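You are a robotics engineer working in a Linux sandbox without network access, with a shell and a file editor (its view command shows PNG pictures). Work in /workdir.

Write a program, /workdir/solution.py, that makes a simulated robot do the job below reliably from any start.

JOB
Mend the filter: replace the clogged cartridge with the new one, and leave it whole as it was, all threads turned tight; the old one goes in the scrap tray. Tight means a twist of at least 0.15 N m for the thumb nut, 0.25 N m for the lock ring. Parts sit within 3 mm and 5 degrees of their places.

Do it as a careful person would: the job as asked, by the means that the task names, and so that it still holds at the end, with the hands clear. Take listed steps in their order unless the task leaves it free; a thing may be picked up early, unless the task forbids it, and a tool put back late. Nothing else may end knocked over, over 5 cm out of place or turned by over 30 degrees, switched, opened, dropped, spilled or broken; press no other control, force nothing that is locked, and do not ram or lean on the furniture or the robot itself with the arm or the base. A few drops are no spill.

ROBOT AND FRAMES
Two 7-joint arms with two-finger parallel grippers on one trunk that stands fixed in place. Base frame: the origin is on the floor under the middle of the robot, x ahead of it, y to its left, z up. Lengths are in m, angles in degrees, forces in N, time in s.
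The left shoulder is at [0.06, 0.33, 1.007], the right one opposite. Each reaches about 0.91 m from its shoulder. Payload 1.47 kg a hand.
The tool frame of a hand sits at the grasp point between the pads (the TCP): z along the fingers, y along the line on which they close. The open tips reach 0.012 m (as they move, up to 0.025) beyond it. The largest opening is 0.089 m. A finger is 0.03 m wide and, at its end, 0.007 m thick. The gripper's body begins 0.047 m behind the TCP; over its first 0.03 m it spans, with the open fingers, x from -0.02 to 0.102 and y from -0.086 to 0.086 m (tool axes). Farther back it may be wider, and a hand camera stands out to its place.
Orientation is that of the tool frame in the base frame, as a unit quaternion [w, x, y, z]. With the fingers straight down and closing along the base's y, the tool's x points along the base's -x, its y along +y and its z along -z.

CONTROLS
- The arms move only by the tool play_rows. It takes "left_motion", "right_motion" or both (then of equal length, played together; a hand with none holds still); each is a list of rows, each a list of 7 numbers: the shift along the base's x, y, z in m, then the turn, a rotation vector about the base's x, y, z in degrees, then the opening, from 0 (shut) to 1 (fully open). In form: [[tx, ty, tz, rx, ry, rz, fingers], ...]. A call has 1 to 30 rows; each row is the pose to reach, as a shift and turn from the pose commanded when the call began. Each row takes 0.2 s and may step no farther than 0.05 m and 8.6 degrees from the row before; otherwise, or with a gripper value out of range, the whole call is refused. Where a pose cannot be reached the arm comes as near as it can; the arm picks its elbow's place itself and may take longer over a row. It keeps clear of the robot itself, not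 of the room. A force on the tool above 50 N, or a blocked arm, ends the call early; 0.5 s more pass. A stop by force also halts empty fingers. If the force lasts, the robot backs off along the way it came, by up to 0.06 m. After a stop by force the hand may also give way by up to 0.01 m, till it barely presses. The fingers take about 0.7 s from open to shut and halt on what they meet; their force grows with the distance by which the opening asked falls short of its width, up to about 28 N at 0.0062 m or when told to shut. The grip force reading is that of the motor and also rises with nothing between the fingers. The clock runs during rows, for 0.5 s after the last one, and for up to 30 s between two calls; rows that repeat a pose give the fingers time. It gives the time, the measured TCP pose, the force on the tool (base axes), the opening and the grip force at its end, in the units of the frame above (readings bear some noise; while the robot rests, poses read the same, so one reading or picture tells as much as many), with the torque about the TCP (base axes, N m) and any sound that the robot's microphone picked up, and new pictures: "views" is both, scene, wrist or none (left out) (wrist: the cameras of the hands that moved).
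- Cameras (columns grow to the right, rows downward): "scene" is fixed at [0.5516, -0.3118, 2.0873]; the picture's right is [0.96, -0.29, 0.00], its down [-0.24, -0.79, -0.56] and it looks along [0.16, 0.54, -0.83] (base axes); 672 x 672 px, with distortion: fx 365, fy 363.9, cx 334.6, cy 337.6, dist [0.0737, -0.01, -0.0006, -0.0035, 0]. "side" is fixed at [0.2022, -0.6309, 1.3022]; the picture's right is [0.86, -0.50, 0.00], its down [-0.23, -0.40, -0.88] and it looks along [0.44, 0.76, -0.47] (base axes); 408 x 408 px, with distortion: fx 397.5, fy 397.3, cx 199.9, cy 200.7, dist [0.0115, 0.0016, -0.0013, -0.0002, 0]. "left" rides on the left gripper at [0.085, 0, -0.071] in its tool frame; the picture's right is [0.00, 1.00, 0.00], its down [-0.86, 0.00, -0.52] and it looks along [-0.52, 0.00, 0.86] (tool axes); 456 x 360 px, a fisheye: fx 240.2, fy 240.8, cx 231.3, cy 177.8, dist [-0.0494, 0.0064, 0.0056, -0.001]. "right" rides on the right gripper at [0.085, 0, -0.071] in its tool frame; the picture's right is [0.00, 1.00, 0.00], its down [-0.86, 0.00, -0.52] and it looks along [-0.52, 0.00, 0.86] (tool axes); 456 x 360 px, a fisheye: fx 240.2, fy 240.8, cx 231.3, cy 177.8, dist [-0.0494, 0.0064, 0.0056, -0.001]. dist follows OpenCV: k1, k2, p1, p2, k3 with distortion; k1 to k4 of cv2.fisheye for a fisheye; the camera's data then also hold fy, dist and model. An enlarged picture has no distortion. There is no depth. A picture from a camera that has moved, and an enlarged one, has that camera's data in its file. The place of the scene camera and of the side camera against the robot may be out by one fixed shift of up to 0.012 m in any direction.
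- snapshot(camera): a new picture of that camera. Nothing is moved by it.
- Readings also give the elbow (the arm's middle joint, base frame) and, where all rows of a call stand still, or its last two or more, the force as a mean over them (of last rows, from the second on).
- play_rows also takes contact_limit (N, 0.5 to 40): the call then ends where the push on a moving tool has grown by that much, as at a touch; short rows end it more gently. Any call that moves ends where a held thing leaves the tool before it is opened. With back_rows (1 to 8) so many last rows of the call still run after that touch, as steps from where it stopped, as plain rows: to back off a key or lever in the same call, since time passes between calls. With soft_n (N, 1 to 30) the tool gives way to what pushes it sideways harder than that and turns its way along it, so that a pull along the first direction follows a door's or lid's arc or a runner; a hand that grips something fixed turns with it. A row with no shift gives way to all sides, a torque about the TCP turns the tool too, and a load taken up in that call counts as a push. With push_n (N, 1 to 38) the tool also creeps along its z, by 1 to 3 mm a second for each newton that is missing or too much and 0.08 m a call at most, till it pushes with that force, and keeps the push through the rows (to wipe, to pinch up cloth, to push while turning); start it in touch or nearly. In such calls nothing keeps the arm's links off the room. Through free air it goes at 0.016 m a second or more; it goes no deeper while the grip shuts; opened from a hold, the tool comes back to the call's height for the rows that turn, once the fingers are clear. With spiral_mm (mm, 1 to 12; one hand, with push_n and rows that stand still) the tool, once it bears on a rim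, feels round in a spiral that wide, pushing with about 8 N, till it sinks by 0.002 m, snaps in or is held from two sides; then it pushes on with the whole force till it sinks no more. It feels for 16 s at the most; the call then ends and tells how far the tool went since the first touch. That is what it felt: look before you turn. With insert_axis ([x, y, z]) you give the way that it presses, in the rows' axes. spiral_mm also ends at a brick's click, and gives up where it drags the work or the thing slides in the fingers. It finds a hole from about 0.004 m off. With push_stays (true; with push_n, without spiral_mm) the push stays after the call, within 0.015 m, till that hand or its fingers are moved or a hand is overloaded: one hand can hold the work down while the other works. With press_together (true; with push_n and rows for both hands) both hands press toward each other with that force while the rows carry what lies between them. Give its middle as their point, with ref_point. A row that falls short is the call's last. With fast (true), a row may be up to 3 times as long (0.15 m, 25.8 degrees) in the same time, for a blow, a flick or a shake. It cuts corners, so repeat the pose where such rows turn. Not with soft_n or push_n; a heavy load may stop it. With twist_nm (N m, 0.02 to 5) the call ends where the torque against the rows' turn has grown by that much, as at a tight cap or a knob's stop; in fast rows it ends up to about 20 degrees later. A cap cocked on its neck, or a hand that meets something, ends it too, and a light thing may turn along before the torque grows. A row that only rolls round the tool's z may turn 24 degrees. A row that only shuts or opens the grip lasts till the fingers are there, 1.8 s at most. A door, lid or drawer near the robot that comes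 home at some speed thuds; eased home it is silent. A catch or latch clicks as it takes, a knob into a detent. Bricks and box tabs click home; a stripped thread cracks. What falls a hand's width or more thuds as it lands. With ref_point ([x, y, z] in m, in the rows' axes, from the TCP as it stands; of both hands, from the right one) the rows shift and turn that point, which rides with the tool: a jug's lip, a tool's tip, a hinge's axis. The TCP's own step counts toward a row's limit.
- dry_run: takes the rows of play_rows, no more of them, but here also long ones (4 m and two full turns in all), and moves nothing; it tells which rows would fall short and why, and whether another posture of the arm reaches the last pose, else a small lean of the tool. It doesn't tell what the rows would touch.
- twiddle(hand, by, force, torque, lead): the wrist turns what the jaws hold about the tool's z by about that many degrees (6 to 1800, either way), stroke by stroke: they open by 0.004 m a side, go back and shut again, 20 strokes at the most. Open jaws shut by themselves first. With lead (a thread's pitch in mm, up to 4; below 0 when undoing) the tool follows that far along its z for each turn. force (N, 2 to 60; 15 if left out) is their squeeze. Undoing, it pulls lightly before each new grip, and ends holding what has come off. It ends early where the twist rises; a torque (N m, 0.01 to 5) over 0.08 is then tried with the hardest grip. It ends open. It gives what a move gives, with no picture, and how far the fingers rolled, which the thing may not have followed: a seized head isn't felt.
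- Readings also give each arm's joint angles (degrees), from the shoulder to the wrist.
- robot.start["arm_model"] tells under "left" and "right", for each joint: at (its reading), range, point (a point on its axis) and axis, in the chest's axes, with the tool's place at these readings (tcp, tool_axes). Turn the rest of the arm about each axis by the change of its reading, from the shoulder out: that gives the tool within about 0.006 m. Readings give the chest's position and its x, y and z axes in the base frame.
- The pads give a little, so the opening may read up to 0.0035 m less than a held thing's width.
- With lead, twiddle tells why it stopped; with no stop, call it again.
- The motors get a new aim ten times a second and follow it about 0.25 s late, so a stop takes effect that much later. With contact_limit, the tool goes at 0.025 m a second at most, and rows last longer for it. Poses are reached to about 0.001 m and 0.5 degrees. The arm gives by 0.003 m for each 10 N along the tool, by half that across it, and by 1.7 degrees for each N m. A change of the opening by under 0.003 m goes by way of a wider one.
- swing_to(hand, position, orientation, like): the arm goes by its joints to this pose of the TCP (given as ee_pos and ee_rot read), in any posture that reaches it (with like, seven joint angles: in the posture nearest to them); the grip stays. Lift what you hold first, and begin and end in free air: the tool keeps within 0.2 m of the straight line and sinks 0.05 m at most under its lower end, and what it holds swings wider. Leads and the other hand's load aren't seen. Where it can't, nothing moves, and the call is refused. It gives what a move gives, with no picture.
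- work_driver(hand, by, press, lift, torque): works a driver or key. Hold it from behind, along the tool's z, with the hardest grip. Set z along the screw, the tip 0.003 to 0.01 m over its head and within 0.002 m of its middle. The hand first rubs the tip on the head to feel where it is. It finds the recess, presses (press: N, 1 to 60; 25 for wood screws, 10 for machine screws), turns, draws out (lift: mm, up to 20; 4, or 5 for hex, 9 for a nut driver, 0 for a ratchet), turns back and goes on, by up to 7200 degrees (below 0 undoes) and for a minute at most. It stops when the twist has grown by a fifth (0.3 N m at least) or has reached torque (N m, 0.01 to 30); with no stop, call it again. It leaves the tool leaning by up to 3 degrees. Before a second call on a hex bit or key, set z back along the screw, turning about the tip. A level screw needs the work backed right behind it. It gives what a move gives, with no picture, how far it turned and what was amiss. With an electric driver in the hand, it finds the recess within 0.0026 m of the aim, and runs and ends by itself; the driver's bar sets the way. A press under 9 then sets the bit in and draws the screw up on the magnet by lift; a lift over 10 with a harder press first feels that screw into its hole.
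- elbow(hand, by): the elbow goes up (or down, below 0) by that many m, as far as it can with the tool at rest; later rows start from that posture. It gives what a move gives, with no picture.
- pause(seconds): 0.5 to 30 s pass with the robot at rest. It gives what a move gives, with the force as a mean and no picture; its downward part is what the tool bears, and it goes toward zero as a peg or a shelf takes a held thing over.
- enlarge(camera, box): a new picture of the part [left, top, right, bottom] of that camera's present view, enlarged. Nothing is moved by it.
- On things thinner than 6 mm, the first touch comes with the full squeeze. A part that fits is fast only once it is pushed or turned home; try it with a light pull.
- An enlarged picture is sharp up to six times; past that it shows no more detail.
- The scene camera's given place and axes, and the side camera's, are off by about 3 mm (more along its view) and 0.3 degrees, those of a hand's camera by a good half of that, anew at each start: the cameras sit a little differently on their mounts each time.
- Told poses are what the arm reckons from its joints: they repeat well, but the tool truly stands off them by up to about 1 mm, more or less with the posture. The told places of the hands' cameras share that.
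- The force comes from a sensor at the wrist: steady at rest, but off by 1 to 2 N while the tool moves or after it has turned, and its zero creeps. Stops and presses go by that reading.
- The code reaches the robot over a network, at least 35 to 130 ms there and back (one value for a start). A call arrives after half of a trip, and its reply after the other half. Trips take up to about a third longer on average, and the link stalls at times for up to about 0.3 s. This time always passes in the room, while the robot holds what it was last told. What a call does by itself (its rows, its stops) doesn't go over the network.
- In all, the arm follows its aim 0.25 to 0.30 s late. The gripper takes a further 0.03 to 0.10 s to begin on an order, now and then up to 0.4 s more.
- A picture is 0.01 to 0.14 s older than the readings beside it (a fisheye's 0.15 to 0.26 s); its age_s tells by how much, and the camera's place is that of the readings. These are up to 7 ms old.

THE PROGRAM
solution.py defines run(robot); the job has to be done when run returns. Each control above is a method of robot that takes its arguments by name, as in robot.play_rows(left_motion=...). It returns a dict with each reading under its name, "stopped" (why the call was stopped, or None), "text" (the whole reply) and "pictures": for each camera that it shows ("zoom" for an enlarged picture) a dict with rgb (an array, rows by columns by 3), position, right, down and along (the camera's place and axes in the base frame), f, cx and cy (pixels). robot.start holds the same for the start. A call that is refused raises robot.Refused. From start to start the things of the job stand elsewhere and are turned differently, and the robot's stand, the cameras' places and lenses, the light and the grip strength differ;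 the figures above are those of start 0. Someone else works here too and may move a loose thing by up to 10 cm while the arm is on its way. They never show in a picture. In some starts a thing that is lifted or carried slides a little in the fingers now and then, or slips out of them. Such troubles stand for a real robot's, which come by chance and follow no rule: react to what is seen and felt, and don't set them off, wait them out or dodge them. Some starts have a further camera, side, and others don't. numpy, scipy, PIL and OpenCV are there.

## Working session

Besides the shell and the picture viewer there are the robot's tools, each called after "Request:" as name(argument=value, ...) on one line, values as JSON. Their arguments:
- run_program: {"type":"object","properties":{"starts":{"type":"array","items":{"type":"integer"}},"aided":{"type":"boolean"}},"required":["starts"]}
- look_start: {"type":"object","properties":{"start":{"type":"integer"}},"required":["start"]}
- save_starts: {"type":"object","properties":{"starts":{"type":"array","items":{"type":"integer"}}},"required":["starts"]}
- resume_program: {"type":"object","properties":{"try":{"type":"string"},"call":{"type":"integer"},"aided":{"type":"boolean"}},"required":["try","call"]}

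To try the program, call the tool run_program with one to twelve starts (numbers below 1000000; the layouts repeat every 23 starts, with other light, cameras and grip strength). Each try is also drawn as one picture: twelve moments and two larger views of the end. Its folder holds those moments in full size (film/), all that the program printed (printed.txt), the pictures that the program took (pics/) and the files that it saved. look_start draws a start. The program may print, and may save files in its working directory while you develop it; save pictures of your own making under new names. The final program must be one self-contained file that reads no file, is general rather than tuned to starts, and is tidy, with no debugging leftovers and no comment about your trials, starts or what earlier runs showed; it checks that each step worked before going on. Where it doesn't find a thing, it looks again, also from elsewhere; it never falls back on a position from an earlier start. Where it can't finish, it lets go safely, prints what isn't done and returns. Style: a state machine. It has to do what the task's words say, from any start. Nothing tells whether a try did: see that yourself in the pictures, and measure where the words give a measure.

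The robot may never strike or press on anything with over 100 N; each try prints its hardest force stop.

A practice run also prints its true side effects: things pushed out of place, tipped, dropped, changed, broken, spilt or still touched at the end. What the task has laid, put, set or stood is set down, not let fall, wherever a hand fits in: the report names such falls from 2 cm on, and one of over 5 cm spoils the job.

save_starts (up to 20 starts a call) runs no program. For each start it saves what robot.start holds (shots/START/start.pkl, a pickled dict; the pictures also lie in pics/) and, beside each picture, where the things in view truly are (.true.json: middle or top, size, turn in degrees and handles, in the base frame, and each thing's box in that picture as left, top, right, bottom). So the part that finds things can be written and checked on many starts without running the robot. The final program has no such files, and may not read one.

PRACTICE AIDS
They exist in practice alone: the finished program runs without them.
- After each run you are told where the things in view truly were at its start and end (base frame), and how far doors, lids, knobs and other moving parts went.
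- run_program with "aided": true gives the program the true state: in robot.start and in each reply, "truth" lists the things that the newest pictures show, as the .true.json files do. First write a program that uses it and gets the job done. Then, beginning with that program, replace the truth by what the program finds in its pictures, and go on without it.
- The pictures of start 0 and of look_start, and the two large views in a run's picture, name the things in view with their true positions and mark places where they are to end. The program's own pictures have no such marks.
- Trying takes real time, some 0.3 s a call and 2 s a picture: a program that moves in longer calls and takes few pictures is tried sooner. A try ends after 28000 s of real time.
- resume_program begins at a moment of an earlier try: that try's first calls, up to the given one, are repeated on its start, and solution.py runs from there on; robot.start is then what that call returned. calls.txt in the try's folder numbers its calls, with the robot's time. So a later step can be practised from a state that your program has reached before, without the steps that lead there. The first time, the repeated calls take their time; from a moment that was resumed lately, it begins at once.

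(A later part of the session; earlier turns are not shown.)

```bash
cd /workdir; cat dev/p5_work.py
```

```text
# ---------------------------------------------------------------------------------------------
# Finding, taking and setting down parts
# ---------------------------------------------------------------------------------------------

OVERVIEWS = [(0.53, 0.18, 1.12), (0.58, 0.42, 1.12), (0.56, -0.05, 1.12), (0.42, 0.18, 1.16)]
REST = (0.30, 0.42, 1.15)
OVER_HAND = (15, -20, 0, 100, 0, 50, 15)
FROM_THE_SIDE = (82, 101, -67, 138, 18, -59, 88)
ALOFT = 1.03
RING_HANG = 0.0105
DETOUR = 5.0


def clear_opening(kind):
    return 2 * kind.radius + (0.016 if kind in (NUT, DISC) else 0.02)


def opening_for(load):
    """The opening that goes round a part, given in tool axes; it is wider if the part lies askew."""
    return round(min(FULLY_OPEN, clear_opening(load.kind) + 0.05 * abs(load.axis[1])), 3)


def hand_round(load):
    """The hand's shape, in tool axes, as it opens or shuts round a part."""
    return hand_shape(2 * load.kind.radius, opening_for(load))


def fits_rod(load, pitch):
    """Whether a part held that way can go on to the rod without another grip."""
    if load.axis @ Pose(UP, 0.0, pitch).axes[2] < 0.99:
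        return False
    return abs(pitch - 90) < 3 and abs(load.centre[0]) < 0.004 if load.kind.flat else 35 < pitch < 78


def righting(load):
    """The best way to set a load down: the quarter turns that it then is from upright, the pitch, and the load."""
    options = []
    for way, quarters in product(load.ways, (0, 1, -1, 2)):
        exact = wrap(np.degrees(np.arctan2(-way.axis[2], way.axis[0])) + 90 * quarters)
        if 15 < exact < 132:
            options.append((abs(quarters), np.clip(exact, 27.0, 120.0), way))
    return min(options, key=lambda option: option[0])


def cheapest(options, work_out):
    """Yield (cost, pose) by rising cost. Options are (cost, *choices); work_out(*choices) gives (surcharge, pose)."""
    heap = [(cost, index, None) for index, (cost, *_) in enumerate(options)]
    heapify(heap)
    while heap and heap[0][0] < np.inf:
        cost, index, pose = heappop(heap)
        if pose:
            yield cost, pose
        else:
            surcharge, pose = work_out(*options[index][1:])
            heappush(heap, (cost + surcharge, index, pose))


class Worker:
    """The skills of one hand at the bench."""

    def __init__(self, hand):
        self.hand, self.bench = hand, None
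        self.failed_grips, self.finds = [], []

    def room(self, pose, load):
        """The least distance of the hand round a part from all else on the bench; -1 if it is too low."""
        points = pose.place(hand_round(load))
        low = points[points[:, 2] < self.bench.level + 0.02]
        if (low[:, 2] < self.bench.support(low, 0.003) + 0.001).any():
            return -1.0
        return min(solid.distance(points[points[:, 2] < solid.top + 0.03]).min(initial=1.0)
                   for solid in self.bench.obstacles(load.kind))

    def over(self, pose, load=None):
        """The pose raised so that hand and load pass over the filter, and drawn in if it then is out of reach."""
        lowest, load = pose.place(hand_shape())[:, 2].min(), load or self.hand.load
        if load:
            part = pose.to_room(load)
            lowest = min(lowest, part.centre[2] - part.depth - 0.005 - RING_HANG * (part.kind is DOME))
        raised = pose.shifted(UP * max(0.0, self.bench.seated(DOME).top + 0.012 - lowest))
        shortfall = max(0.0, 0.003 - self.hand.spare_reach(raised))
        return raised.shifted(-1.1 * shortfall * direction(self.hand.outward(pose.position)))

    def route(self, goal):
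        """Up, across and down; or straight on, if the goal is next to the hand."""
        start = self.hand.pose
        if start.at(goal.position[2]).is_near(goal, 0.02, 12):
            return [goal]
        return [self.over(start), self.over(goal), goal]

    def awkwardness(self, pose, load):
        """The cost of a pose round a part, for being near to other things or to the end of the arm's reach."""
        room = self.room(pose, load) if self.hand.spare_reach(pose) > 0.004 else -1.0
        spare = self.hand.spare_reach(self.over(pose, load))
        return 300 * max(0.0, 0.025 - room) + 30 * max(0.0, 0.03 - spare) if room > 0.001 else np.inf

    def choose(self, ranked):
        """The first of the ranked poses that the arm can go to from its present posture, or None."""
        return next((pose for _, pose in islice(ranked, 25) if self.hand.reaches(self.route(pose))), None)

    def withdraw(self):
        """Bring the hand up and back, to where it is free to swing."""
        hand = self.hand
        if hand.pose.position[2] < ALOFT:
            clear = self.over(hand.pose)
            back = max(0.0, gap(clear.position, hand.shoulder) - 0.5) * direction(hand.outward(clear.position))
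            hand.move(clear, clear.shifted(-back).at(ALOFT))

    def go_aloft(self, place):
        """Swing to a high place on the hand's own side, from which its camera looks straight down."""
        self.withdraw()
        self.hand.swing(Pose(self.hand.mirror * place, 0.0, 60.0), OVER_HAND)

    def overview(self, place=OVERVIEWS[0]):
        self.go_aloft(place)
        self.hand.set_opening(FULLY_OPEN)
        return self.hand.snapshot()

    def recognise(self, kind, picture, place):
        """The part near that place, standing or lying; its score falls if its colour or its place is wrong."""
        bench = self.bench
        axes = [UP, *(direction(heading) for heading in np.arange(0, 180, min(15, 0.8 / kind.length)))]
        guesses = [bench.resting(kind, place, axis) for axis in axes]
        guesses = [replace(guess, centre=picture.behind(place, guess.centre[2])) for guess in guesses]
        part = locate(guesses, picture, 0.02 + kind.length / 3)
        if part.lying:
            part = max(part, part.flipped(), key=lambda way: bench.colour_share(way, picture))
        part.centre = picture.behind(part.centre, bench.support(part.centre, 0.004) + part.depth)
        possible = picture.shows(part.centre) and bench.clearance(part) > -0.8 * kind.radius
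        return replace(part, score=possible * part.score * min(1.0, bench.colour_share(part, picture) / 0.4))

    def candidates(self, kind):
        """What may be that part, as seen from one place after another."""
        for viewpoint in OVERVIEWS:
            picture = self.overview(viewpoint)
            self.bench.tray = self.bench.find_tray(picture) or self.bench.tray
            for place in self.bench.hints(picture, kind):
                yield self.recognise(kind, self.hand.look(place, 0.05 + kind.length / 2), place)

    def search(self, kind):
        """Look over the bench till the part is seen beyond doubt, or else take the best of all that was seen.

        What was found at the same place before, to no avail, is trusted less each time.
        """
        self.bench.parts.pop(kind, None)
        likely = []
        for part in self.candidates(kind):
            part.score *= 0.8 ** sum(old.kind is kind and gap(old.centre, part.centre) < 0.02 for old in self.finds)
            likely += [part] * bool(part.score > 0.3)
            if part.score > 0.55:
                break
        if not likely:
            raise Setback(f"the {kind.name} is nowhere to be seen")
        part = self.bench.parts[kind] = max(likely, key=lambda part: part.score)
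        self.finds.append(part)
        return part

    def sight(self, part):
        """Look closely at a part and note where it is. Gives None, and forgets it, if it is not there."""
        mark = ring_of(part) if part.kind is DOME and part.upright else part
        picture = self.hand.look(mark.centre, mark.kind.radius + mark.kind.length / 4 + 0.025)
        found = max((locate([guess], picture, 0.015) for guess in self.bench.restings(mark, picture)),
                    key=lambda candidate: candidate.score)
        if found.score < 0.3:
            self.bench.parts.pop(part.kind, None)
            return None
        self.bench.parts[part.kind] = replace(part, centre=part.centre + found.centre - mark.centre, axis=found.axis)
        return self.bench.parts[part.kind]

    def grip_on(self, part, heading, pitch, offset=(0.0, 0.0)):
        """The pose in which the pads meet the part, that far off their middle, clear of what it rests on."""
        kind = part.kind
        upward = part.axis if kind is DOME else UP * (not part.lying)
        pose = pose_with(np.array([*offset, PAD]), part.centre + kind.hold * upward, heading, pitch)
        tips = pose.place(hand_round(pose.to_tool(part)))
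        tips = tips[np.argsort(tips[:, 2])[:12]]
        return pose.shifted(UP * max(0.0, (self.bench.support(tips, 0.003) + 0.0015 - tips[:, 2]).max()))

    def grips(self, part):
        """The ways to take a loose part, as (cost, pose) by rising cost.

        Best is a grip that can go on to the rod, or one that lets the part be turned nearer to upright.
        Any other grip is a detour by way of a better place.
        """
        kind, outward = part.kind, self.hand.outward(part.centre)
        if part.lying:
            swivels = {wrap(heading_of(part.axis) + turn + skew - outward): 1.5 * DETOUR * bool(skew)
                       for turn, skew in product((0, 180), (0, -30, 30))}
        else:
            swivels = dict.fromkeys(range(-135, 136, 15), 0.0)
        best_pitch = kind.pitch if part.upright else 115

        def work_out(heading, pitch, offset):
            pose = self.grip_on(part, heading, pitch, offset)
            load = pose.to_tool(part)
            on_pads = (abs(load.spine[:, 0]) < 0.013) & (load.spine[:, 2] < FINGERTIP - 0.001)
            if on_pads.mean() * kind.length < 0.003:
                return np.inf, pose
            helps = fits_rod(load, pitch) if part.upright else righting(load)[0] < (1 if part.lying else 2)
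            failures = sum(pose.is_near(old, 0.01, 12) for old in self.failed_grips)
            return self.awkwardness(pose, load) + DETOUR * (failures + (not helps)), pose

        offsets = product((0, -0.008, 0.008) if kind.flat else (0,),
                          (0, -0.006, 0.006, -0.012, 0.012) if part.lying else (0, -0.006, 0.006))
        return cheapest([(swivels[swivel] + abs(swivel) / 150 + abs(pitch - best_pitch) / 40
                          + np.abs(offset) @ (200, 500), outward + swivel, pitch, offset) for swivel, pitch, offset
                         in product(swivels, (30, 40, 50, 60, 70, 90, 110, 120), offsets)], work_out)

    def note_grip(self, part):
        """The part is now the hand's load; the fingers have brought it to their middle."""
        load = self.hand.pose.to_tool(part)
        self.hand.load = replace(load, centre=load.centre * [1, 0, 1], axis=unit(load.axis * [1, 0, 1]))
        self.bench.parts.pop(part.kind, None)
        self.failed_grips, self.finds = [], []

    def take(self, part, grip):
        """From above it, lower the open fingers round a part and shut them."""
        hand = self.hand
        blocked = hand.feel(grip) and hand.position[2] > grip.position[2] + 0.003
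        if blocked or not (hand.shut_on(part.kind) or part.lying and hand.width > 2 * part.kind.radius):
            self.bench.parts.pop(part.kind, None)
            self.failed_grips.append(grip)
            raise Setback(f"the fingers missed the {part.kind.name}")
        self.note_grip(part)

    def take_from_filter(self, part):
        hand, heading = self.hand, self.hand.outward(part.centre)
        hand.set_opening(clear_opening(part.kind))
        hand.move(*self.route(self.over(self.grip_on(part, heading, part.kind.pitch))))
        self.find_axis()
        part = self.bench.parts[part.kind]
        self.take(part, self.grip_on(part, heading, part.kind.pitch))

    def take_from_bench(self, part):
        """Go to a loose part, and take it if a close look shows it where it was thought to be."""
        hand, grip = self.hand, self.choose(self.grips(part))
        if grip is None:
            self.search(part.kind)
            raise Setback(f"the {part.kind.name} cannot be reached")
        load = grip.to_tool(part)
        hand.set_opening(opening_for(load))
        hand.move(*self.route(grip.shifted(0.055 * UP)))
        seen = self.sight(part)
        if seen and np.linalg.norm(seen.centre - part.centre) < 0.006:
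            swivel = wrap(heading_of(seen.axis) - heading_of(part.axis)) if part.lying else 0.0
            grip = pose_with(load.centre, seen.centre, grip.heading + swivel, grip.pitch).at(grip.position[2])
            hand.move(grip.shifted(0.055 * UP))
            self.take(seen, grip)

    def whereabouts(self, kind):
        return self.bench.parts.get(kind) or self.search(kind)

    def pick(self, kind):
        """Take a part from wherever it is."""
        for _ in range(5):
            if self.hand.load:
                return
            part = self.whereabouts(kind)
            (self.take_from_filter if self.bench.on_filter(part) else self.take_from_bench)(part)
        if not self.hand.load:
            raise Setback(f"the {kind.name} keeps eluding the hand")

    def lift(self):
        """Raise the load, at first gently, in case something holds it."""
        if self.hand.feel(self.hand.pose.shifted(0.015 * UP), force=7.0):
            part = self.bench.parts[self.hand.load.kind] = self.hand.pose.to_room(self.hand.load)
            self.hand.release()
            raise (Stuck if self.bench.on_filter(part) else Setback)(f"the {part.kind.name} does not come free")
        self.hand.move(self.over(self.hand.pose), stride=0.025)

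    def setting(self, place, swivel, pitch):
        """The pose that has the load resting at that place, or as near to resting as the fingers let it."""
        load, heading = self.hand.load, self.hand.outward(place) + swivel
        resting = self.bench.resting(load.kind, place, Pose(place, heading, pitch).axes @ load.axis)
        pose = pose_with(load.centre, resting.centre, heading, pitch)
        floor = resting.centre[2] - resting.depth
        return pose.shifted(UP * max(0.0, floor + 0.0012 - pose.place(hand_shape())[:, 2].min()))

    def settled(self, pose):
        """The load as it comes to rest when it is let go in that pose."""
        part = pose.to_room(self.hand.load)
        return self.bench.resting(part.kind, part.centre, unit(part.axis * ([1, 1, 0] if part.lying else UP)))

    def parking_places(self):
        """Free places on the mat, with their costs: best are those near the filter but clear of all things."""
        bench = self.bench
        places = plan_points(bench.level + 0.005)[::8, ::8].reshape(-1, 3)
        places = places[(bench.mat.beside(places) < -0.035) & (bench.tray.beside(places) > 0.04)
                        & (bench.plate.beside(places) > 0.035)]
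        room = np.min([solid.distance(places) for solid in bench.obstacles()], axis=0)
        plate, edge = bench.plate.beside(places), -bench.mat.beside(places)
        far = np.linalg.norm((places - self.hand.shoulder)[:, :2], axis=1) - (0.64 if self.hand.load.kind.flat else 0.7)
        shortfalls = np.maximum(0, [0.1 - room, 0.06 - edge, 0.11 - edge, 0.06 - plate, far])
        return zip([30, 30, 6, 30, 40] @ shortfalls + 3 * np.linalg.norm(places - bench.axis, axis=1), places)

    def set_down(self, pose):
        """Lower the load till it rests, let go, and look that it stayed."""
        hand, part = self.hand, self.settled(pose)
        hand.move(*self.route(pose.shifted((0.02 + part.kind.length / 4) * UP)))
        hand.feel(pose.shifted(-0.012 * UP), force=3.0, stride=0.003)
        hand.release()
        hand.move(pose.shifted(0.055 * UP), stride=0.02)
        self.sight(part)

    def park(self):
        """Set the load down on the mat, as near to upright as the grip allows, where it is easy to take again."""
        hand = self.hand
        _, pitch, hand.load = righting(hand.load)

        def work_out(place, swivel):
            pose = self.setting(place, swivel, pitch)
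            part = self.settled(pose)
            cost = self.awkwardness(pose, hand.load) if self.bench.clearance(part) > 0.02 else np.inf
            return cost + (cost < np.inf and next(self.grips(part), [4 * DETOUR])[0]), pose

        pose = self.choose(cheapest([(cost + abs(swivel) / 150, place, swivel) for (cost, place), swivel
                                     in product(self.parking_places(), range(-120, 121, 40))], work_out))
        if pose is None:
            self.go_aloft(OVERVIEWS[0])
            raise Setback(f"no way was found to set the {hand.load.kind.name} down")
        self.set_down(pose)

    def scrap(self):
        """Set the load down in the tray, after a fresh look at where that is; failing that, on the mat."""
        hand, bench = self.hand, self.bench
        outward = hand.outward(bench.tray.centre)
        hand.move(*self.route(self.over(Pose(bench.tray.centre - 0.14 * direction(outward), outward, OLD.pitch))))
        bench.tray = bench.find_tray(hand.snapshot()) or bench.tray
        _, pitch, hand.load = righting(hand.load)

        def work_out(short, swivel):
            pose = self.setting(bench.tray.centre - short * direction(outward), swivel, pitch)
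            return self.awkwardness(pose, hand.load) / 3, pose

        pose = self.choose(cheapest([(40 * short + abs(swivel) / 150, short, swivel) for short, swivel
                                     in product((0.0, 0.012, 0.024), range(-90, 91, 15))], work_out))
        if pose is None:
            return self.park()
        self.set_down(pose)

    def find_axis(self, picture=None):
        """Note where the rod is, as the filter may have crept. The nut or disc on top leads to the rod's tip."""
        bench = self.bench
        tip, reach = bench.seated(TIP), 0.012
        picture = picture or self.hand.look(tip.centre, 0.03)
        stack = [part for part in bench.parts.values() if bench.on_filter(part)]
        for top in sorted((part for part in stack if part.kind.flat), key=lambda part: -part.top)[:1]:
            tip.centre, reach = at_height(locate([top], picture, reach).centre, tip.centre[2]), 0.0016
        tip = locate([tip], picture, reach)
        if tip.score > 0.55:
            bench.axis = at_height(tip.centre, 0.0)
            bench.parts.update({part.kind: replace(part, centre=bench.axis + part.centre * UP) for part in stack})

    def measure_load(self, picture, hang):
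        """The load, in tool axes, as a picture shows it; the dome is told by its ring."""
        pose = self.hand.pose
        load = pose.to_room(self.hand.load)
        load.centre += self.hand.position - pose.position
        mark = ring_of(load, hang) if load.kind is DOME else load
        found = locate([mark], picture, 0.006)
        return replace(self.hand.load, centre=self.hand.load.centre + (found.centre - mark.centre) @ pose.axes,
                       score=found.score)

    def thread_on(self, kind, insist):
        """Take a standing part and lower it over the rod till it rests. Tells whether it got there."""
        hand, bench = self.hand, self.bench
        self.pick(kind)
        if not fits_rod(hand.load, hand.pose.pitch):
            self.lift()
            return False
        picture = hand.look(hand.pose.place(hand.load.centre), kind.radius + kind.length / 4 + 0.02)
        hand.load = taken = self.measure_load(picture, 0.0)
        self.lift()
        seat, outward = bench.seated(kind), hand.outward(bench.axis)
        aside = (0.012 + (RING if kind is DOME else kind).radius) * direction(outward)
        hover = self.over(pose_with(taken.centre, seat.centre - aside, outward, hand.pose.pitch))
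        hand.move(*self.route(hover))
        picture = hand.look(bench.seated(TIP).centre - aside / 2 + 0.02 * UP, 0.035 + kind.length / 4)
        self.find_axis(picture)
        held = self.measure_load(picture, RING_HANG)
        slid = np.linalg.norm(held.centre - taken.centre) > (0.002 if kind.flat else 0.003)
        if (slid or held.score < 0.5 * taken.score) and not insist:
            return False
        return self.lower_on(pose_with(held.centre, bench.seated(kind, kind.travel).centre, outward, hand.pose.pitch))

    def lower_on(self, goal):
        """Lower the load down the rod, or raise it again if it does not come to rest at the goal.

        A nut that slides past the start of the thread has its countersunk side up.
        """
        hand = self.hand
        hand.move(goal.at(hand.pose.position[2]))
        if not hand.feel(goal.shifted(0.012 * UP)):
            hand.feel(goal.shifted(-0.005 * UP), stride=0.002)
        for _ in range(2):
            if hand.position[2] > goal.position[2] + 0.002:
                hand.wiggle()
        if hand.load.kind is NUT and hand.position[2] < goal.position[2] - 0.0035:
            hand.load = hand.load.flipped()
        elif hand.position[2] < goal.position[2] + 0.0035:
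            return True
        hand.move(self.over(hand.pose), stride=0.02)
        return False

    def misfit(self, kind):
        """By how much a part's top on the filter is too high, felt with the fingertips astride the rod."""
        hand = self.hand
        pose = pose_with(FINGERTIP * UP, self.bench.seated(kind).point(1), hand.outward(self.bench.axis), 90.0)
        above = self.over(pose.shifted(0.02 * UP))
        hand.move(*self.route(above))
        hand.set_opening(2 * kind.bore + 0.003 if kind.bore else 0.0)
        if not hand.feel(pose.shifted(0.005 * UP), force=3.0):
            hand.feel(pose.shifted(-0.01 * UP), force=3.0, stride=0.002)
        excess = hand.position[2] - pose.position[2] + 0.0005
        hand.move(above)
        return excess

    def is_seated(self, kind):
        """Let go and feel whether a part is in its seat. It is noted as on the filter if it is found there at all."""
        self.hand.release()
        self.hand.move(self.over(self.hand.pose), stride=0.025)
        excess = self.misfit(kind)
        if excess > -0.005:
            self.bench.parts[kind] = self.bench.seated(kind, excess)
        return abs(excess) < 0.002
```

```bash
cd /workdir; cat dev/p6_job.py
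```

```text
# ---------------------------------------------------------------------------------------------
# Turning threads
# ---------------------------------------------------------------------------------------------

class Wrench:
    """The hand on a screwed part, turning it stroke by stroke between a low and a high heading."""

    kind: Kind
    whole: float      # the thread's length in degrees
    needed: float     # the twist that counts as tight, N m
    wanted: float     # the twist that is aimed at, N m
    depth: float      # how far beyond the TCP the part is held
    speed: float      # degrees a row

    def __init__(self, worker):
        self.worker, self.hand, self.bench = worker, worker.hand, worker.bench
        self.undone = self.low = self.high = 0.0

    def part(self, turn=0.0):
        """Where the part is, or would be after a further turn."""
        return self.bench.seated(self.kind, self.kind.travel * np.clip((self.undone + turn) / self.whole, 0, 1.05))

    def pose(self, heading, turn=0.0):
        return pose_with(self.depth * UP, self.part(turn).centre + self.kind.hold * UP, heading, self.kind.pitch)

    def limit_to_reach(self):
        """Narrow the strokes to what the arm reaches from its present posture."""
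        while self.high > self.low and not self.hand.reaches([self.pose(self.low - 3)]):
            self.low += 5
        while self.high > self.low and not self.hand.reaches([self.pose(self.high + 3)]):
            self.high -= 5
        if self.high - self.low < 20:
            raise Setback(f"there is no room to turn the {self.kind.name}")

    def swivel(self, heading, gripped, press=0.0, pace=1.0, **limits):
        """Turn the hand round the rod. Tells whether a limit ended it."""
        start = self.hand.pose.heading
        turns = np.linspace(0, heading - start, int(abs(heading - start) / (pace * self.speed)) + 2)
        poses = [self.pose(start + turn, gripped * turn).shifted(-press * UP) for turn in turns]
        stopped = self.hand.play([*poses, poses[-1]], **limits)
        self.undone += gripped * (self.hand.pose.heading - start)
        return stopped

    def regrip(self, heading):
        self.hand.release()
        self.swivel(heading, gripped=False)
        if not self.hand.shut_on(self.kind):
            raise Setback(f"the fingers missed the {self.kind.name}")

    def comes_free(self):
        """Pull lightly, see whether the hand rises, and go back."""
        hand, pose, before = self.hand, self.hand.pose, self.hand.position[2]
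        hand.move(pose.shifted(0.003 * UP))
        rise = hand.position[2] - before
        hand.move(pose)
        return rise > 0.0014

    def undo(self):
        """Ends with the free part in the fingers."""
        most = self.undone + 1.5 * self.whole
        while self.undone < most:
            self.regrip(self.low)
            if self.swivel(self.high, gripped=True, twist_nm=1.5):
                raise Setback(f"the {self.kind.name} does not turn")
            if self.undone > self.whole - 30 and self.comes_free():
                return
        raise Setback(f"the {self.kind.name} does not come off")

    @property
    def twist(self):
        return self.hand.read("wrist_torque")[2]

    def snug(self):
        """Turn on in small steps, to the wanted twist or till the fingers slip. Tells whether it is tight.

        The sensor's zero creeps, so the twist is taken against its reading once the fingers have opened.
        """
        firm, slack = [], 0
        while self.hand.pose.heading > self.low - 3 and slack < 4:
            self.swivel(self.hand.pose.heading - 2, gripped=True)
            firm = [*firm, self.twist] if self.twist > 1.35 * self.needed else []
            slack = slack + 1 if self.twist < 0.4 * self.needed else 0
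            if self.twist > self.wanted or len(firm) > 10:
                self.hand.release()
                return max(firm) - self.twist > 1.35 * self.needed
        return False

    def tighten(self):
        """Screw the part home; the first strokes press it on to the thread's start. Tells whether it got tight."""
        least = min(self.undone, 0.0) - 0.6 * self.whole
        while self.undone > least:
            if self.hand.opening > 0 or self.hand.pose.heading < self.low + 10:
                self.regrip(self.high)
            press = 0.0007 if self.undone > self.whole - 300 else 0.0
            pace = 0.5 if self.undone < self.high - self.low + 40 else 1.0
            if self.swivel(self.low, True, press, pace, twist_nm=0.7 * self.needed + 0.03) and self.snug():
                return True
        return False

    @property
    def cocked(self):
        """Whether the part went tight well short of its thread's end."""
        return self.undone > 300


class NutWrench(Wrench):
    """The thumb nut is turned from above, by rolling the wrist."""

    kind, whole, needed, wanted = NUT, 2160.0, 0.15, 0.32
    depth, speed = PAD, 22.0

    def approach(self):
        hand, worker, outward = self.hand, self.worker, self.hand.outward(self.bench.axis)
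        if not hand.load:
            self.bench.parts[NUT] = self.part()
            hand.set_opening(clear_opening(NUT))
            hand.move(*worker.route(worker.over(self.pose(outward))))
            worker.find_axis()
            if hand.feel(self.pose(outward)):
                raise Setback("something is in the way of the grip on the nut")
        hand.release()
        self.low, self.high = outward - 135, outward + 135
        self.limit_to_reach()


class RingWrench(Wrench):
    """The lock ring is turned from the side, as the dome stands too tall for the fingers to reach down."""

    kind, whole, needed, wanted = RING, 720.0, 0.25, 0.52
    depth, speed = 0.006, 8.0

    def limit_to_free_side(self):
        """Let the strokes cover the headings at which the hand, lying low, clears the things round the filter."""
        outward = self.hand.outward(self.bench.axis)
        loose = [solid for solid in self.bench.obstacles() if not self.bench.on_filter(solid)]

        def is_free(heading):
            points = self.pose(heading).place(hand_shape(2 * RING.radius, clear_opening(RING)))
            return min(solid.distance(points).min() for solid in loose) > 0.012

        runs = [list(run) for free, run in groupby(outward + np.arange(-20, 61, 5), is_free) if free]
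        if not runs:
            raise Setback("there is no room beside the filter")
        self.low, *_, self.high = 2 * max(runs, key=len)

    @contextmanager
    def applied(self):
        """Bring the hand to the ring, and afterwards back to working from above."""
        hand = self.hand
        self.limit_to_free_side()
        grip = self.pose((self.low + self.high) / 2)
        aloft = grip.shifted(-0.1 * direction(grip.heading)).at(ALOFT - 0.01)
        self.worker.withdraw()
        hand.set_opening(clear_opening(RING))
        hand.swing(aloft, FROM_THE_SIDE)
        try:
            hand.move(self.worker.over(grip), grip.shifted(0.04 * UP), stride=0.025)
            if hand.feel(grip):
                raise Setback("something is in the way of the grip on the ring")
            self.limit_to_reach()
            yield self
        finally:
            hand.release()
            hand.move(self.worker.over(hand.pose), aloft, stride=0.025)
            hand.swing(Pose(at_height(self.bench.axis - 0.06 * AHEAD, ALOFT), hand.outward(self.bench.axis), 70.0),
                       OVER_HAND)


# ---------------------------------------------------------------------------------------------
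# The job
# ---------------------------------------------------------------------------------------------

class State(Enum):
    SURVEY = auto()
    CALIBRATE = auto()
    UNDO_RING = auto()
    PARK_DOME = auto()
    UNDO_NUT = auto()
    PARK_NUT = auto()
    PARK_DISC = auto()
    SCRAP_OLD = auto()
    FIT_NEW = auto()
    FIT_DISC = auto()
    FIT_NUT = auto()
    TIGHTEN_NUT = auto()
    FIT_DOME = auto()
    TIGHTEN_RING = auto()
    CHECK = auto()
    DONE = auto()


MOST_VISITS = 16
WHEN_STUCK = {State.PARK_DOME: State.UNDO_RING, State.PARK_NUT: State.UNDO_NUT,
              State.FIT_NUT: State.TIGHTEN_NUT, State.FIT_DOME: State.TIGHTEN_RING}
GOALS = {OLD: "putting the clogged cartridge in the scrap tray", NEW: "fitting the new cartridge",
         DISC: "putting the end disc back", NUT: "tightening the thumb nut",
         DOME: "putting the dome back", RING: "tightening the lock ring"}


class Job:
    """The state machine: each state is the method of its name and gives the next state.

    The left hand does the work. The right one only fetches the clogged cartridge if that has rolled to its side.
    """

    def __init__(self, robot):
        self.robot = robot
        self.left, self.right = Worker(Hand(robot, "left")), Worker(Hand(robot, "right"))
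        self.worker = self.right
        self.bench = self.nut_wrench = self.ring_wrench = None
        self.visits = Counter()
        self.finished = set()

    @property
    def hand(self):
        return self.worker.hand

    def run(self):
        state = State.SURVEY
        while state is not State.DONE and self.visits[state] < MOST_VISITS:
            self.visits[state] += 1
            try:
                if not self.hand.load:
                    self.hand_over(self.left)
                state = getattr(self, state.name.lower())()
            except (Setback, self.robot.Refused) as setback:
                print(f"{state.name}: {setback}")
                self.attempt(self.clear_hand)
                if isinstance(setback, Stuck):
                    state = WHEN_STUCK.get(state, state)
        if state is State.DONE:
            print("The filter is mended.")
        else:
            self.attempt(self.let_go)
            missing = [words for kind, words in GOALS.items() if kind not in self.finished]
            print(f"Gave up at {state.name}. Not done:", "; ".join(missing) or "the final check")

    def hand_over(self, worker):
        """Let that worker take over, once the other one is out of the way."""
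        if worker is not self.worker:
            self.worker.go_aloft(REST)
            self.worker = worker

    def attempt(self, action):
        try:
            action()
        except (Setback, self.robot.Refused) as setback:
            print(f"While clearing the hand: {setback}")
            if self.hand.has_lost_load:
                self.attempt(action)

    def clear_hand(self):
        """Empty the hand and bring it up clear of the work. What slipped out near the rod is felt for there."""
        hand = self.hand
        lost = hand.has_lost_load and hand.pose.to_room(hand.load)
        if lost or not hand.load:
            hand.release()
        if self.bench:
            hand.move(self.worker.over(hand.pose), stride=0.02)
        if lost and gap(lost.centre, self.bench.axis) < 0.06:
            self.worker.is_seated(lost.kind)
        if hand.load:
            self.worker.park()
        self.worker.go_aloft(OVERVIEWS[0])

    def let_go(self):
        """Lower what is still held till it rests, open the fingers and draw back."""
        if self.hand.load and not self.hand.has_lost_load:
            self.hand.feel(self.hand.pose.at(self.bench.level), force=3.0)
        self.hand.release()
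        self.worker.withdraw()

    def survey(self):
        """Find the mat, the card, the tray, the filter and the new cartridge."""
        picture = self.worker.overview(OVERVIEWS[(self.visits[State.SURVEY] - 1) % len(OVERVIEWS)])
        bench = Bench(picture)
        if bench.tray is None:
            raise Setback("the tray is not in view")
        close = self.hand.look(at_height(bench.axis, bench.level + 0.1), 0.09)
        nut = locate([bench.seated(NUT)], close, 0.045)
        if nut.score * min(1.0, bench.colour_share(nut, close) / 0.3) < 0.3:
            raise Setback("the filter was not recognised")
        bench.axis = at_height(nut.centre, 0.0)
        bench.find_plate(picture)
        self.bench = self.left.bench = self.right.bench = bench
        self.nut_wrench, self.ring_wrench = NutWrench(self.left), RingWrench(self.left)
        self.worker.search(NEW)
        return State.CALIBRATE

    def calibrate(self):
        """Feel the height of the work, and find the rod and the camera's true place from four sides."""
        hand, bench = self.hand, self.bench
        excess = self.worker.misfit(DOME)
        if abs(excess) > 0.008:
            print("The dome is not where it was seen.")
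            self.worker.withdraw()
            return State.SURVEY
        bench.level += excess
        hand.set_opening(FULLY_OPEN)
        pictures, tips = [], []
        for swivel, pitch in ((0, 90), (110, 90), (-110, 90), (0, 60)):
            pose = Pose(bench.seated(DOME).point(1) + 0.035 * UP, hand.outward(bench.axis) + swivel, pitch)
            hand.move(pose, pose, turn=22.0 if pitch == hand.pose.pitch else 8.0)
            picture = hand.look(bench.seated(NUT).centre, 0.028)
            nut = locate([bench.seated(NUT)], picture, 0.012)
            tip = locate([Part(TIP, nut.point(1), UP)], picture, 0.0016)
            if nut.score < 0.4 or tip.score < 0.6:
                raise Setback("the rod's tip was not recognised")
            pictures.append(picture)
            tips.append(tip.centre)
        bench.axis = hand.calibrate(pictures, tips)
        bench.parts.update({kind: bench.seated(kind) for kind in (DOME, NUT, DISC, OLD)})
        return State.UNDO_RING

    def undo_ring(self):
        self.finished -= {DOME, RING}
        with self.ring_wrench.applied() as wrench:
            wrench.undo()
        return State.PARK_DOME

    def take_off(self, kind):
        """One move toward having the part stand on the mat. Tells whether it does."""
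        self.worker.pick(kind)
        self.worker.lift()
        self.worker.park()
        return kind in self.bench.parts and self.bench.parts[kind].upright

    def park_dome(self):
        if not self.take_off(DOME):
            return State.PARK_DOME
        return State.FIT_DOME if NUT in self.finished else State.UNDO_NUT

    def undo_nut(self):
        self.nut_wrench.approach()
        self.nut_wrench.undo()
        self.worker.note_grip(self.nut_wrench.part())
        return State.PARK_NUT

    def park_nut(self):
        if not self.take_off(NUT):
            return State.PARK_NUT
        return State.FIT_NUT if DISC in self.finished else State.PARK_DISC

    def park_disc(self):
        return State.SCRAP_OLD if self.take_off(DISC) else State.PARK_DISC

    def is_scrapped(self):
        return self.bench.tray.beside(self.worker.whereabouts(OLD).centre) < -0.012

    def scrap_old(self):
        """A cartridge that fell into the tray is set down anew if it can be taken.

        If it is off the filter but keeps giving trouble, the filter is closed first.
        """
        visits, old = self.visits[State.SCRAP_OLD], self.bench.parts.get(OLD)
        if not self.hand.load:
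            if visits > 6 and not (old and self.bench.on_filter(old)) and RING not in self.finished:
                return State.FIT_NEW
            if visits > 3 and self.is_scrapped():
                return self.after_scrapping()
            old = self.worker.whereabouts(OLD)
            if old.centre[1] < 0.02 and not self.bench.on_filter(old):
                self.hand_over(self.right)
        self.worker.pick(OLD)
        self.worker.lift()
        self.worker.scrap()
        return self.after_scrapping() if OLD in self.bench.parts and self.is_scrapped() else State.SCRAP_OLD

    def after_scrapping(self):
        self.finished.add(OLD)
        return State.CHECK if RING in self.finished else State.FIT_NEW

    def put_on(self, kind, state):
        """One try at getting the part on to the rod; if it does not go, it is parked to be taken afresh."""
        if self.worker.thread_on(kind, insist=self.visits[state] > MOST_VISITS / 2):
            return True
        self.worker.park()
        return False

    def confirm(self, kind):
        if not self.worker.is_seated(kind):
            raise Setback(f"the {kind.name} is not in its seat")
        self.finished.add(kind)

    def fit(self, kind, state, following):
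        if not self.put_on(kind, state):
            return state
        self.confirm(kind)
        return following

    def fit_new(self):
        return self.fit(NEW, State.FIT_NEW, State.FIT_DISC)

    def fit_disc(self):
        return self.fit(DISC, State.FIT_DISC, State.FIT_NUT)

    def fit_nut(self):
        if not self.put_on(NUT, State.FIT_NUT):
            return State.FIT_NUT
        self.nut_wrench.undone = NutWrench.whole
        return State.TIGHTEN_NUT

    def tighten_nut(self):
        wrench = self.nut_wrench
        wrench.approach()
        if not wrench.tighten():
            print("The thumb nut does not get tight; it is put on anew.")
            self.worker.is_seated(NUT)
            return State.FIT_NUT
        if wrench.cocked:
            print("The thumb nut went tight too soon; it is undone again.")
            return State.UNDO_NUT
        self.confirm(NUT)
        return State.FIT_DOME

    def fit_dome(self):
        following = self.fit(DOME, State.FIT_DOME, State.TIGHTEN_RING)
        self.ring_wrench.undone = RingWrench.whole
        return following

    def tighten_ring(self):
        with self.ring_wrench.applied() as wrench:
            tight = wrench.tighten()
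        if not tight:
            print("The lock ring does not get tight; the dome is put on anew.")
            return State.FIT_DOME
        if wrench.cocked:
            print("The lock ring went tight too soon; it is undone again.")
            return State.UNDO_RING
        self.finished |= {DOME, RING}
        return State.CHECK

    def check(self):
        """Feel that the dome is down, see that the clogged cartridge is still in the tray, and draw back."""
        if abs(self.worker.misfit(DOME)) > 0.002:
            print("The dome is not in its seat; the ring is undone again.")
            return State.UNDO_RING
        self.worker.overview()
        if OLD in self.bench.parts:
            self.worker.sight(self.bench.parts[OLD])
        self.finished.discard(OLD)
        if not self.is_scrapped():
            return State.SCRAP_OLD
        self.finished.add(OLD)
        return State.DONE


def run(robot):
    Job(robot).run()
```

```bash
cd /workdir; cat dev/harness.py dev/x3.py dev/build.sh dev/ev.sh dev/brief.sh
```

```text
# ---- development harness (not part of the final program) ----
import pickle as _pickle, time as _time, sys as _sys, traceback as _tb
np.set_printoptions(precision=4, suppress=True, linewidth=220)
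_LOG = []
_FITS = []
_COUNT = Counter()
_CFG = dict(drop=None, stop=None)
def _log(*a):
    with open('log.txt', 'a') as f: print(*a, file=f)
class _Proxy:
    def __init__(s, robot):
        s._r = robot; s.start = robot.start; s.Refused = robot.Refused; s.n = 0; s.t = 0; s.truth = {}
    def __getattr__(s, name):
        f = getattr(s._r, name)
        def call(**k):
            fr = _sys._getframe(1); who = []
            while fr and len(who) < 7:
                if fr.f_code.co_name not in ('run', '_run', 'play', '<genexpr>', '<lambda>', 'wrapper'): who.append(fr.f_code.co_name)
                fr = fr.f_back
                if fr and fr.f_code.co_name == '_run': break
            if name == 'play_rows' and _J.hand.load and _J.hand.side == 'left' and not {'swivel', 'set_opening', 'comes_free'} & set(who):
                key = (_CFG.get('state'), who[0], who[1]); _COUNT[key] += 1
                for d in _CFG['drop'] or []:
                    if d[:3] == key and d[3] == _COUNT[key]:
                        rows = k['left_motion']; j = max(1, int(d[4] * len(rows))); rows = [list(x) for x in rows[:j + 2]]
                        for x in rows[max(0, len(rows) - 3):]: x[6] = min(1, (_J.hand.width + 0.012) / 0.089)
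                        _log('      INJECTED DROP', d); print('injected', d)
                        f(left_motion=rows); f(left_motion=[[0] * 6 + [0]]); s.n += 2
                        r = dict(f(left_motion=[[0] * 6 + [0]] * 3)); r['stopped'] = 'the held thing left the tool'; s.n += 1
                        return r
            try: r = f(**k)
            except s.Refused as e:
                _log('REFUSED', name, e, k); raise
            s.n += 1
            tag = f"{s.n:3d} {name[:5]} {'<'.join(who[:4])}"
            if r.get('truth'):
                s.truth = {t['name']: t for t in r['truth']}
            if 'left_ee_pos' in r:
                side = 'right' if 'right_motion' in k or k.get('hand') == 'right' else 'left'
                s.t = r['t']; R = Rotation.from_quat(np.roll(r[side + '_ee_rot'], -1)).as_matrix()
                extra = [l for l in r['text'].split('\n') if not l.startswith(('left_', 'right_', 't:', 'chest', 'left joints', 'right joints'))]
                _log(f"{tag} t={r['t']} p={r[side+'_ee_pos']} h={wrap(heading_of(R[:,1])+90):.1f} a={np.degrees(np.arctan2(-R[2,2],R[2,0])):.1f} F={r[side+'_contact_force']} Tz={r[side+'_wrist_torque'][2]} w={r[side+'_gripper_width']} q={np.round(r[side+'_joint angles']).astype(int).tolist()}", *[e[:170] for e in extra])
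            elif name == 'dry_run': _log(tag, r['text'][:200])
            else: _log(tag, k)
            return r
        return call
_NAMES = {'lock ring': 'lock ring', 'dome': 'filter dome', 'thumb nut': 'thumb nut', 'end disc': 'end disc', 'clogged cartridge': 'clogged cartridge', 'new cartridge': 'new cartridge', "rod's tip": 'filter head'}
_locate = locate
def locate(guesses, picture, reach):
    t0 = _time.time(); p = _locate(guesses, picture, reach); t = _P.truth.get(_NAMES[p.kind.name])
    err = '' if not t else f"true={t['centre']} tilt {t['tilt']} err={((p.centre-t['centre'])*1000).round(1)}"
    _log(f"      FIT#{len(_FITS)} {p.kind.name} c={p.centre} tilt={np.degrees(np.arccos(np.clip(p.axis[2],-1,1))):.0f} hd={heading_of(p.axis):.0f} score={p.score:.2f} moved={1000*gap(p.centre,guesses[0].centre):.1f} {err} {_time.time()-t0:.1f}s")
    _FITS.append(dict(n=_P.n, data=picture.data, tool=picture.tool_axes, mount=_J.hand.mount.copy(), guesses=[(g.kind.name, g.centre, g.axis) for g in guesses], reach=reach, found=(p.centre, p.axis, p.score), truth=dict(_P.truth), tone=_J.bench.tone if _J.bench else None))
    return p
_calibrate = Hand.calibrate
def _cal(self, pictures, tips):
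    r = _calibrate(self, pictures, tips); _log('      MOUNT', self.mount[:3]*1000, np.degrees(self.mount[3:]), 'axis', r, 'res', [((p.behind(t, t[2]) - t)*1000).round(1) for p, t in zip(pictures, tips)][:0]); return r
Hand.calibrate = _cal
_misfit = Worker.misfit
def _mis(self, kind):
    r = _misfit(self, kind); _log('      MISFIT', kind.name, round(r*1000, 1)); return r
Worker.misfit = _mis
_ls = least_squares
def least_squares(*a, **k):
    r = _ls(*a, **k); _log('      COST', round(r.cost, 1)); return r
_snug = Wrench.snug
def _sn(self):
    r = _snug(self); _log('      SNUG', self.kind.name, r, 'undone', round(self.undone)); return r
Wrench.snug = _sn
def _wrap_state(name):
    f = getattr(Job, name)
    def wrapper(self):
        _log('=====', name, 't', _P.t, 'call', _P.n)
        _CFG['state'] = name
        if _CFG['stop'] == name: raise KeyboardInterrupt
        try: return f(self)
        except Exception as e:
            _log('!!!!!', name, type(e).__name__, e); raise
    setattr(Job, name, wrapper)
for _s in State:
    if _s is not State.DONE: _wrap_state(_s.name.lower())
def _run(robot):
    global _P, _J
    t0 = _time.time(); _P = _Proxy(robot); _J = Job(_P)
    if _CFG.get('setup'): _CFG['setup'](robot)
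    try: _J.run()
    except KeyboardInterrupt: pass
    except Exception: _log(_tb.format_exc()); print(_tb.format_exc()[-600:])
    finally:
        _pickle.dump(_FITS, open('fits.pkl', 'wb'))
        print('visits', {k.name: v for k, v in _J.visits.items() if v > 1}, 'real', round(_time.time() - t0))
run = _run
import random as _random
def _setup(robot):
    rnd = _random.Random(str(robot.start['left_ee_pos']) + str(robot.start['pictures']['left']['rgb'].sum()))
    out = [(s, 'move', 'set_down', 1, rnd.uniform(.22, .65)) for s in ('park_dome', 'park_nut', 'park_disc', 'scrap_old')] + [('scrap_old', 'move', 'scrap', 1, rnd.uniform(.2, .9))]
    back = [(s, 'move', w, 1, rnd.uniform(.3, .95 if w == "lift" else .75)) for s in ('fit_new', 'fit_disc', 'fit_nut', 'fit_dome') for w in ('lift', 'thread_on')]
    _CFG['drop'] = rnd.sample(out, 1) + rnd.sample(back, 2)
_CFG['setup'] = _setup
#!/bin/bash
# build.sh final | dev [extra.py]
cd /workdir/dev
cat p1_base.py p2_vision.py p3_bench.py p4_hand.py p5_work.py p6_job.py > final.py
if [ "$1" = final ]; then cp final.py ../solution.py; else cat final.py harness.py $2 > ../solution.py; fi
python3 -m py_compile ../solution.py && wc -l final.py
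#!/bin/bash
# ev.sh RUN from count : events only (states, setbacks, fits, takes)
tail -n +$2 /workdir/runs/$1/log.txt | grep -E "=====|!!!!!|INJECTED|FIT#|MISFIT|SNUG|shut_on|feel<take|feel<thread|stopped|fall short|REFUSED" | head -$3 | sed 's/ q=\[[^]]*\]//; s/play_ //; s/; the commanded pose.*//; s/(left hand): the force on the tool changed.*/TOUCH/; s/(left hand): the torque grew.*/TWIST/; s/, /,/g; s/ F=\[[^]]*\] Tz=[-0-9.]*//; s/ err=.*//; s/moved=[0-9.]* //; s/^ *//; s/<[a-z_]*<[a-z_]* t=[0-9.]*//' | cut -c1-150
#!/bin/bash
# brief.sh RUN from to : compact log lines
sed -n "$2,$3p" /workdir/runs/$1/log.txt | sed 's/every row is in reach.*/OK/; s/play_ //; s/; the commanded pose.*//; s/(left hand): the force on the tool changed.*/TOUCH/; s/(left hand): the torque grew.*/TWIST/; s/{.camera.*//; s/, /,/g' | { if [ "$4" = q ]; then cat; else sed 's/ q=\[[^]]*\]//'; fi; } | cut -c1-${W:-170}
```

```bash
cd /workdir; cat runs/023_start72/printed.txt; grep -n -E "=====|!!!!!|INJECTED" runs/023_start72/log.txt
```

```text
PARK_NUT: the thumb nut slipped out
PARK_NUT: the thumb nut does not come free
PARK_NUT: the thumb nut does not come free
PARK_NUT: the thumb nut does not come free
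injected ('scrap_old', 'move', 'scrap', 1, 0.8080895814467326)
SCRAP_OLD: the clogged cartridge slipped out
injected ('fit_new', 'move', 'lift', 1, 0.36092008123071545)
FIT_NEW: the new cartridge slipped out
injected ('fit_nut', 'move', 'thread_on', 1, 0.6443233599046423)
FIT_NUT: the thumb nut slipped out
FIT_NUT: the fingers missed the thumb nut
The filter is mended.
visits {'UNDO_NUT': 4, 'PARK_NUT': 5, 'SCRAP_OLD': 2, 'FIT_NEW': 2, 'FIT_NUT': 4} real 1870
2:===== survey t 3.1 call 1
11:===== calibrate t 8.9 call 7
37:===== undo_ring t 35.5 call 21
107:===== park_dome t 169.9 call 90
124:===== undo_nut t 194.9 call 103
172:===== park_nut t 292.3 call 148
178:!!!!! park_nut Setback the thumb nut slipped out
189:===== park_nut t 316.2 call 162
199:!!!!! park_nut Stuck the thumb nut does not come free
203:===== undo_nut t 331.9 call 172
217:===== park_nut t 349.2 call 183
220:!!!!! park_nut Stuck the thumb nut does not come free
224:===== undo_nut t 358.2 call 188
238:===== park_nut t 375.3 call 199
241:!!!!! park_nut Stuck the thumb nut does not come free
245:===== undo_nut t 384.3 call 204
271:===== park_nut t 426.7 call 227
282:===== park_disc t 444.5 call 236
299:===== scrap_old t 490.6 call 249
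308:      INJECTED DROP ('scrap_old', 'move', 'scrap', 1, 0.8080895814467326)
310:!!!!! scrap_old Setback the clogged cartridge slipped out
315:===== scrap_old t 524.8 call 264
371:===== fit_new t 614.4 call 304
383:      INJECTED DROP ('fit_new', 'move', 'lift', 1, 0.36092008123071545)
385:!!!!! fit_new Setback the new cartridge slipped out
390:===== fit_new t 641.0 call 321
427:===== fit_disc t 692.1 call 349
455:===== fit_nut t 727.7 call 371
468:      INJECTED DROP ('fit_nut', 'move', 'thread_on', 1, 0.6443233599046423)
470:!!!!! fit_nut Setback the thumb nut slipped out
482:===== fit_nut t 765.9 call 395
495:!!!!! fit_nut Setback the fingers missed the thumb nut
499:===== fit_nut t 789.0 call 408
522:===== fit_nut t 824.2 call 427
543:===== tighten_nut t 851.1 call 442
599:===== fit_dome t 962.5 call 495
628:===== tighten_ring t 1004.1 call 517
683:===== check t 1127.5 call 570
```

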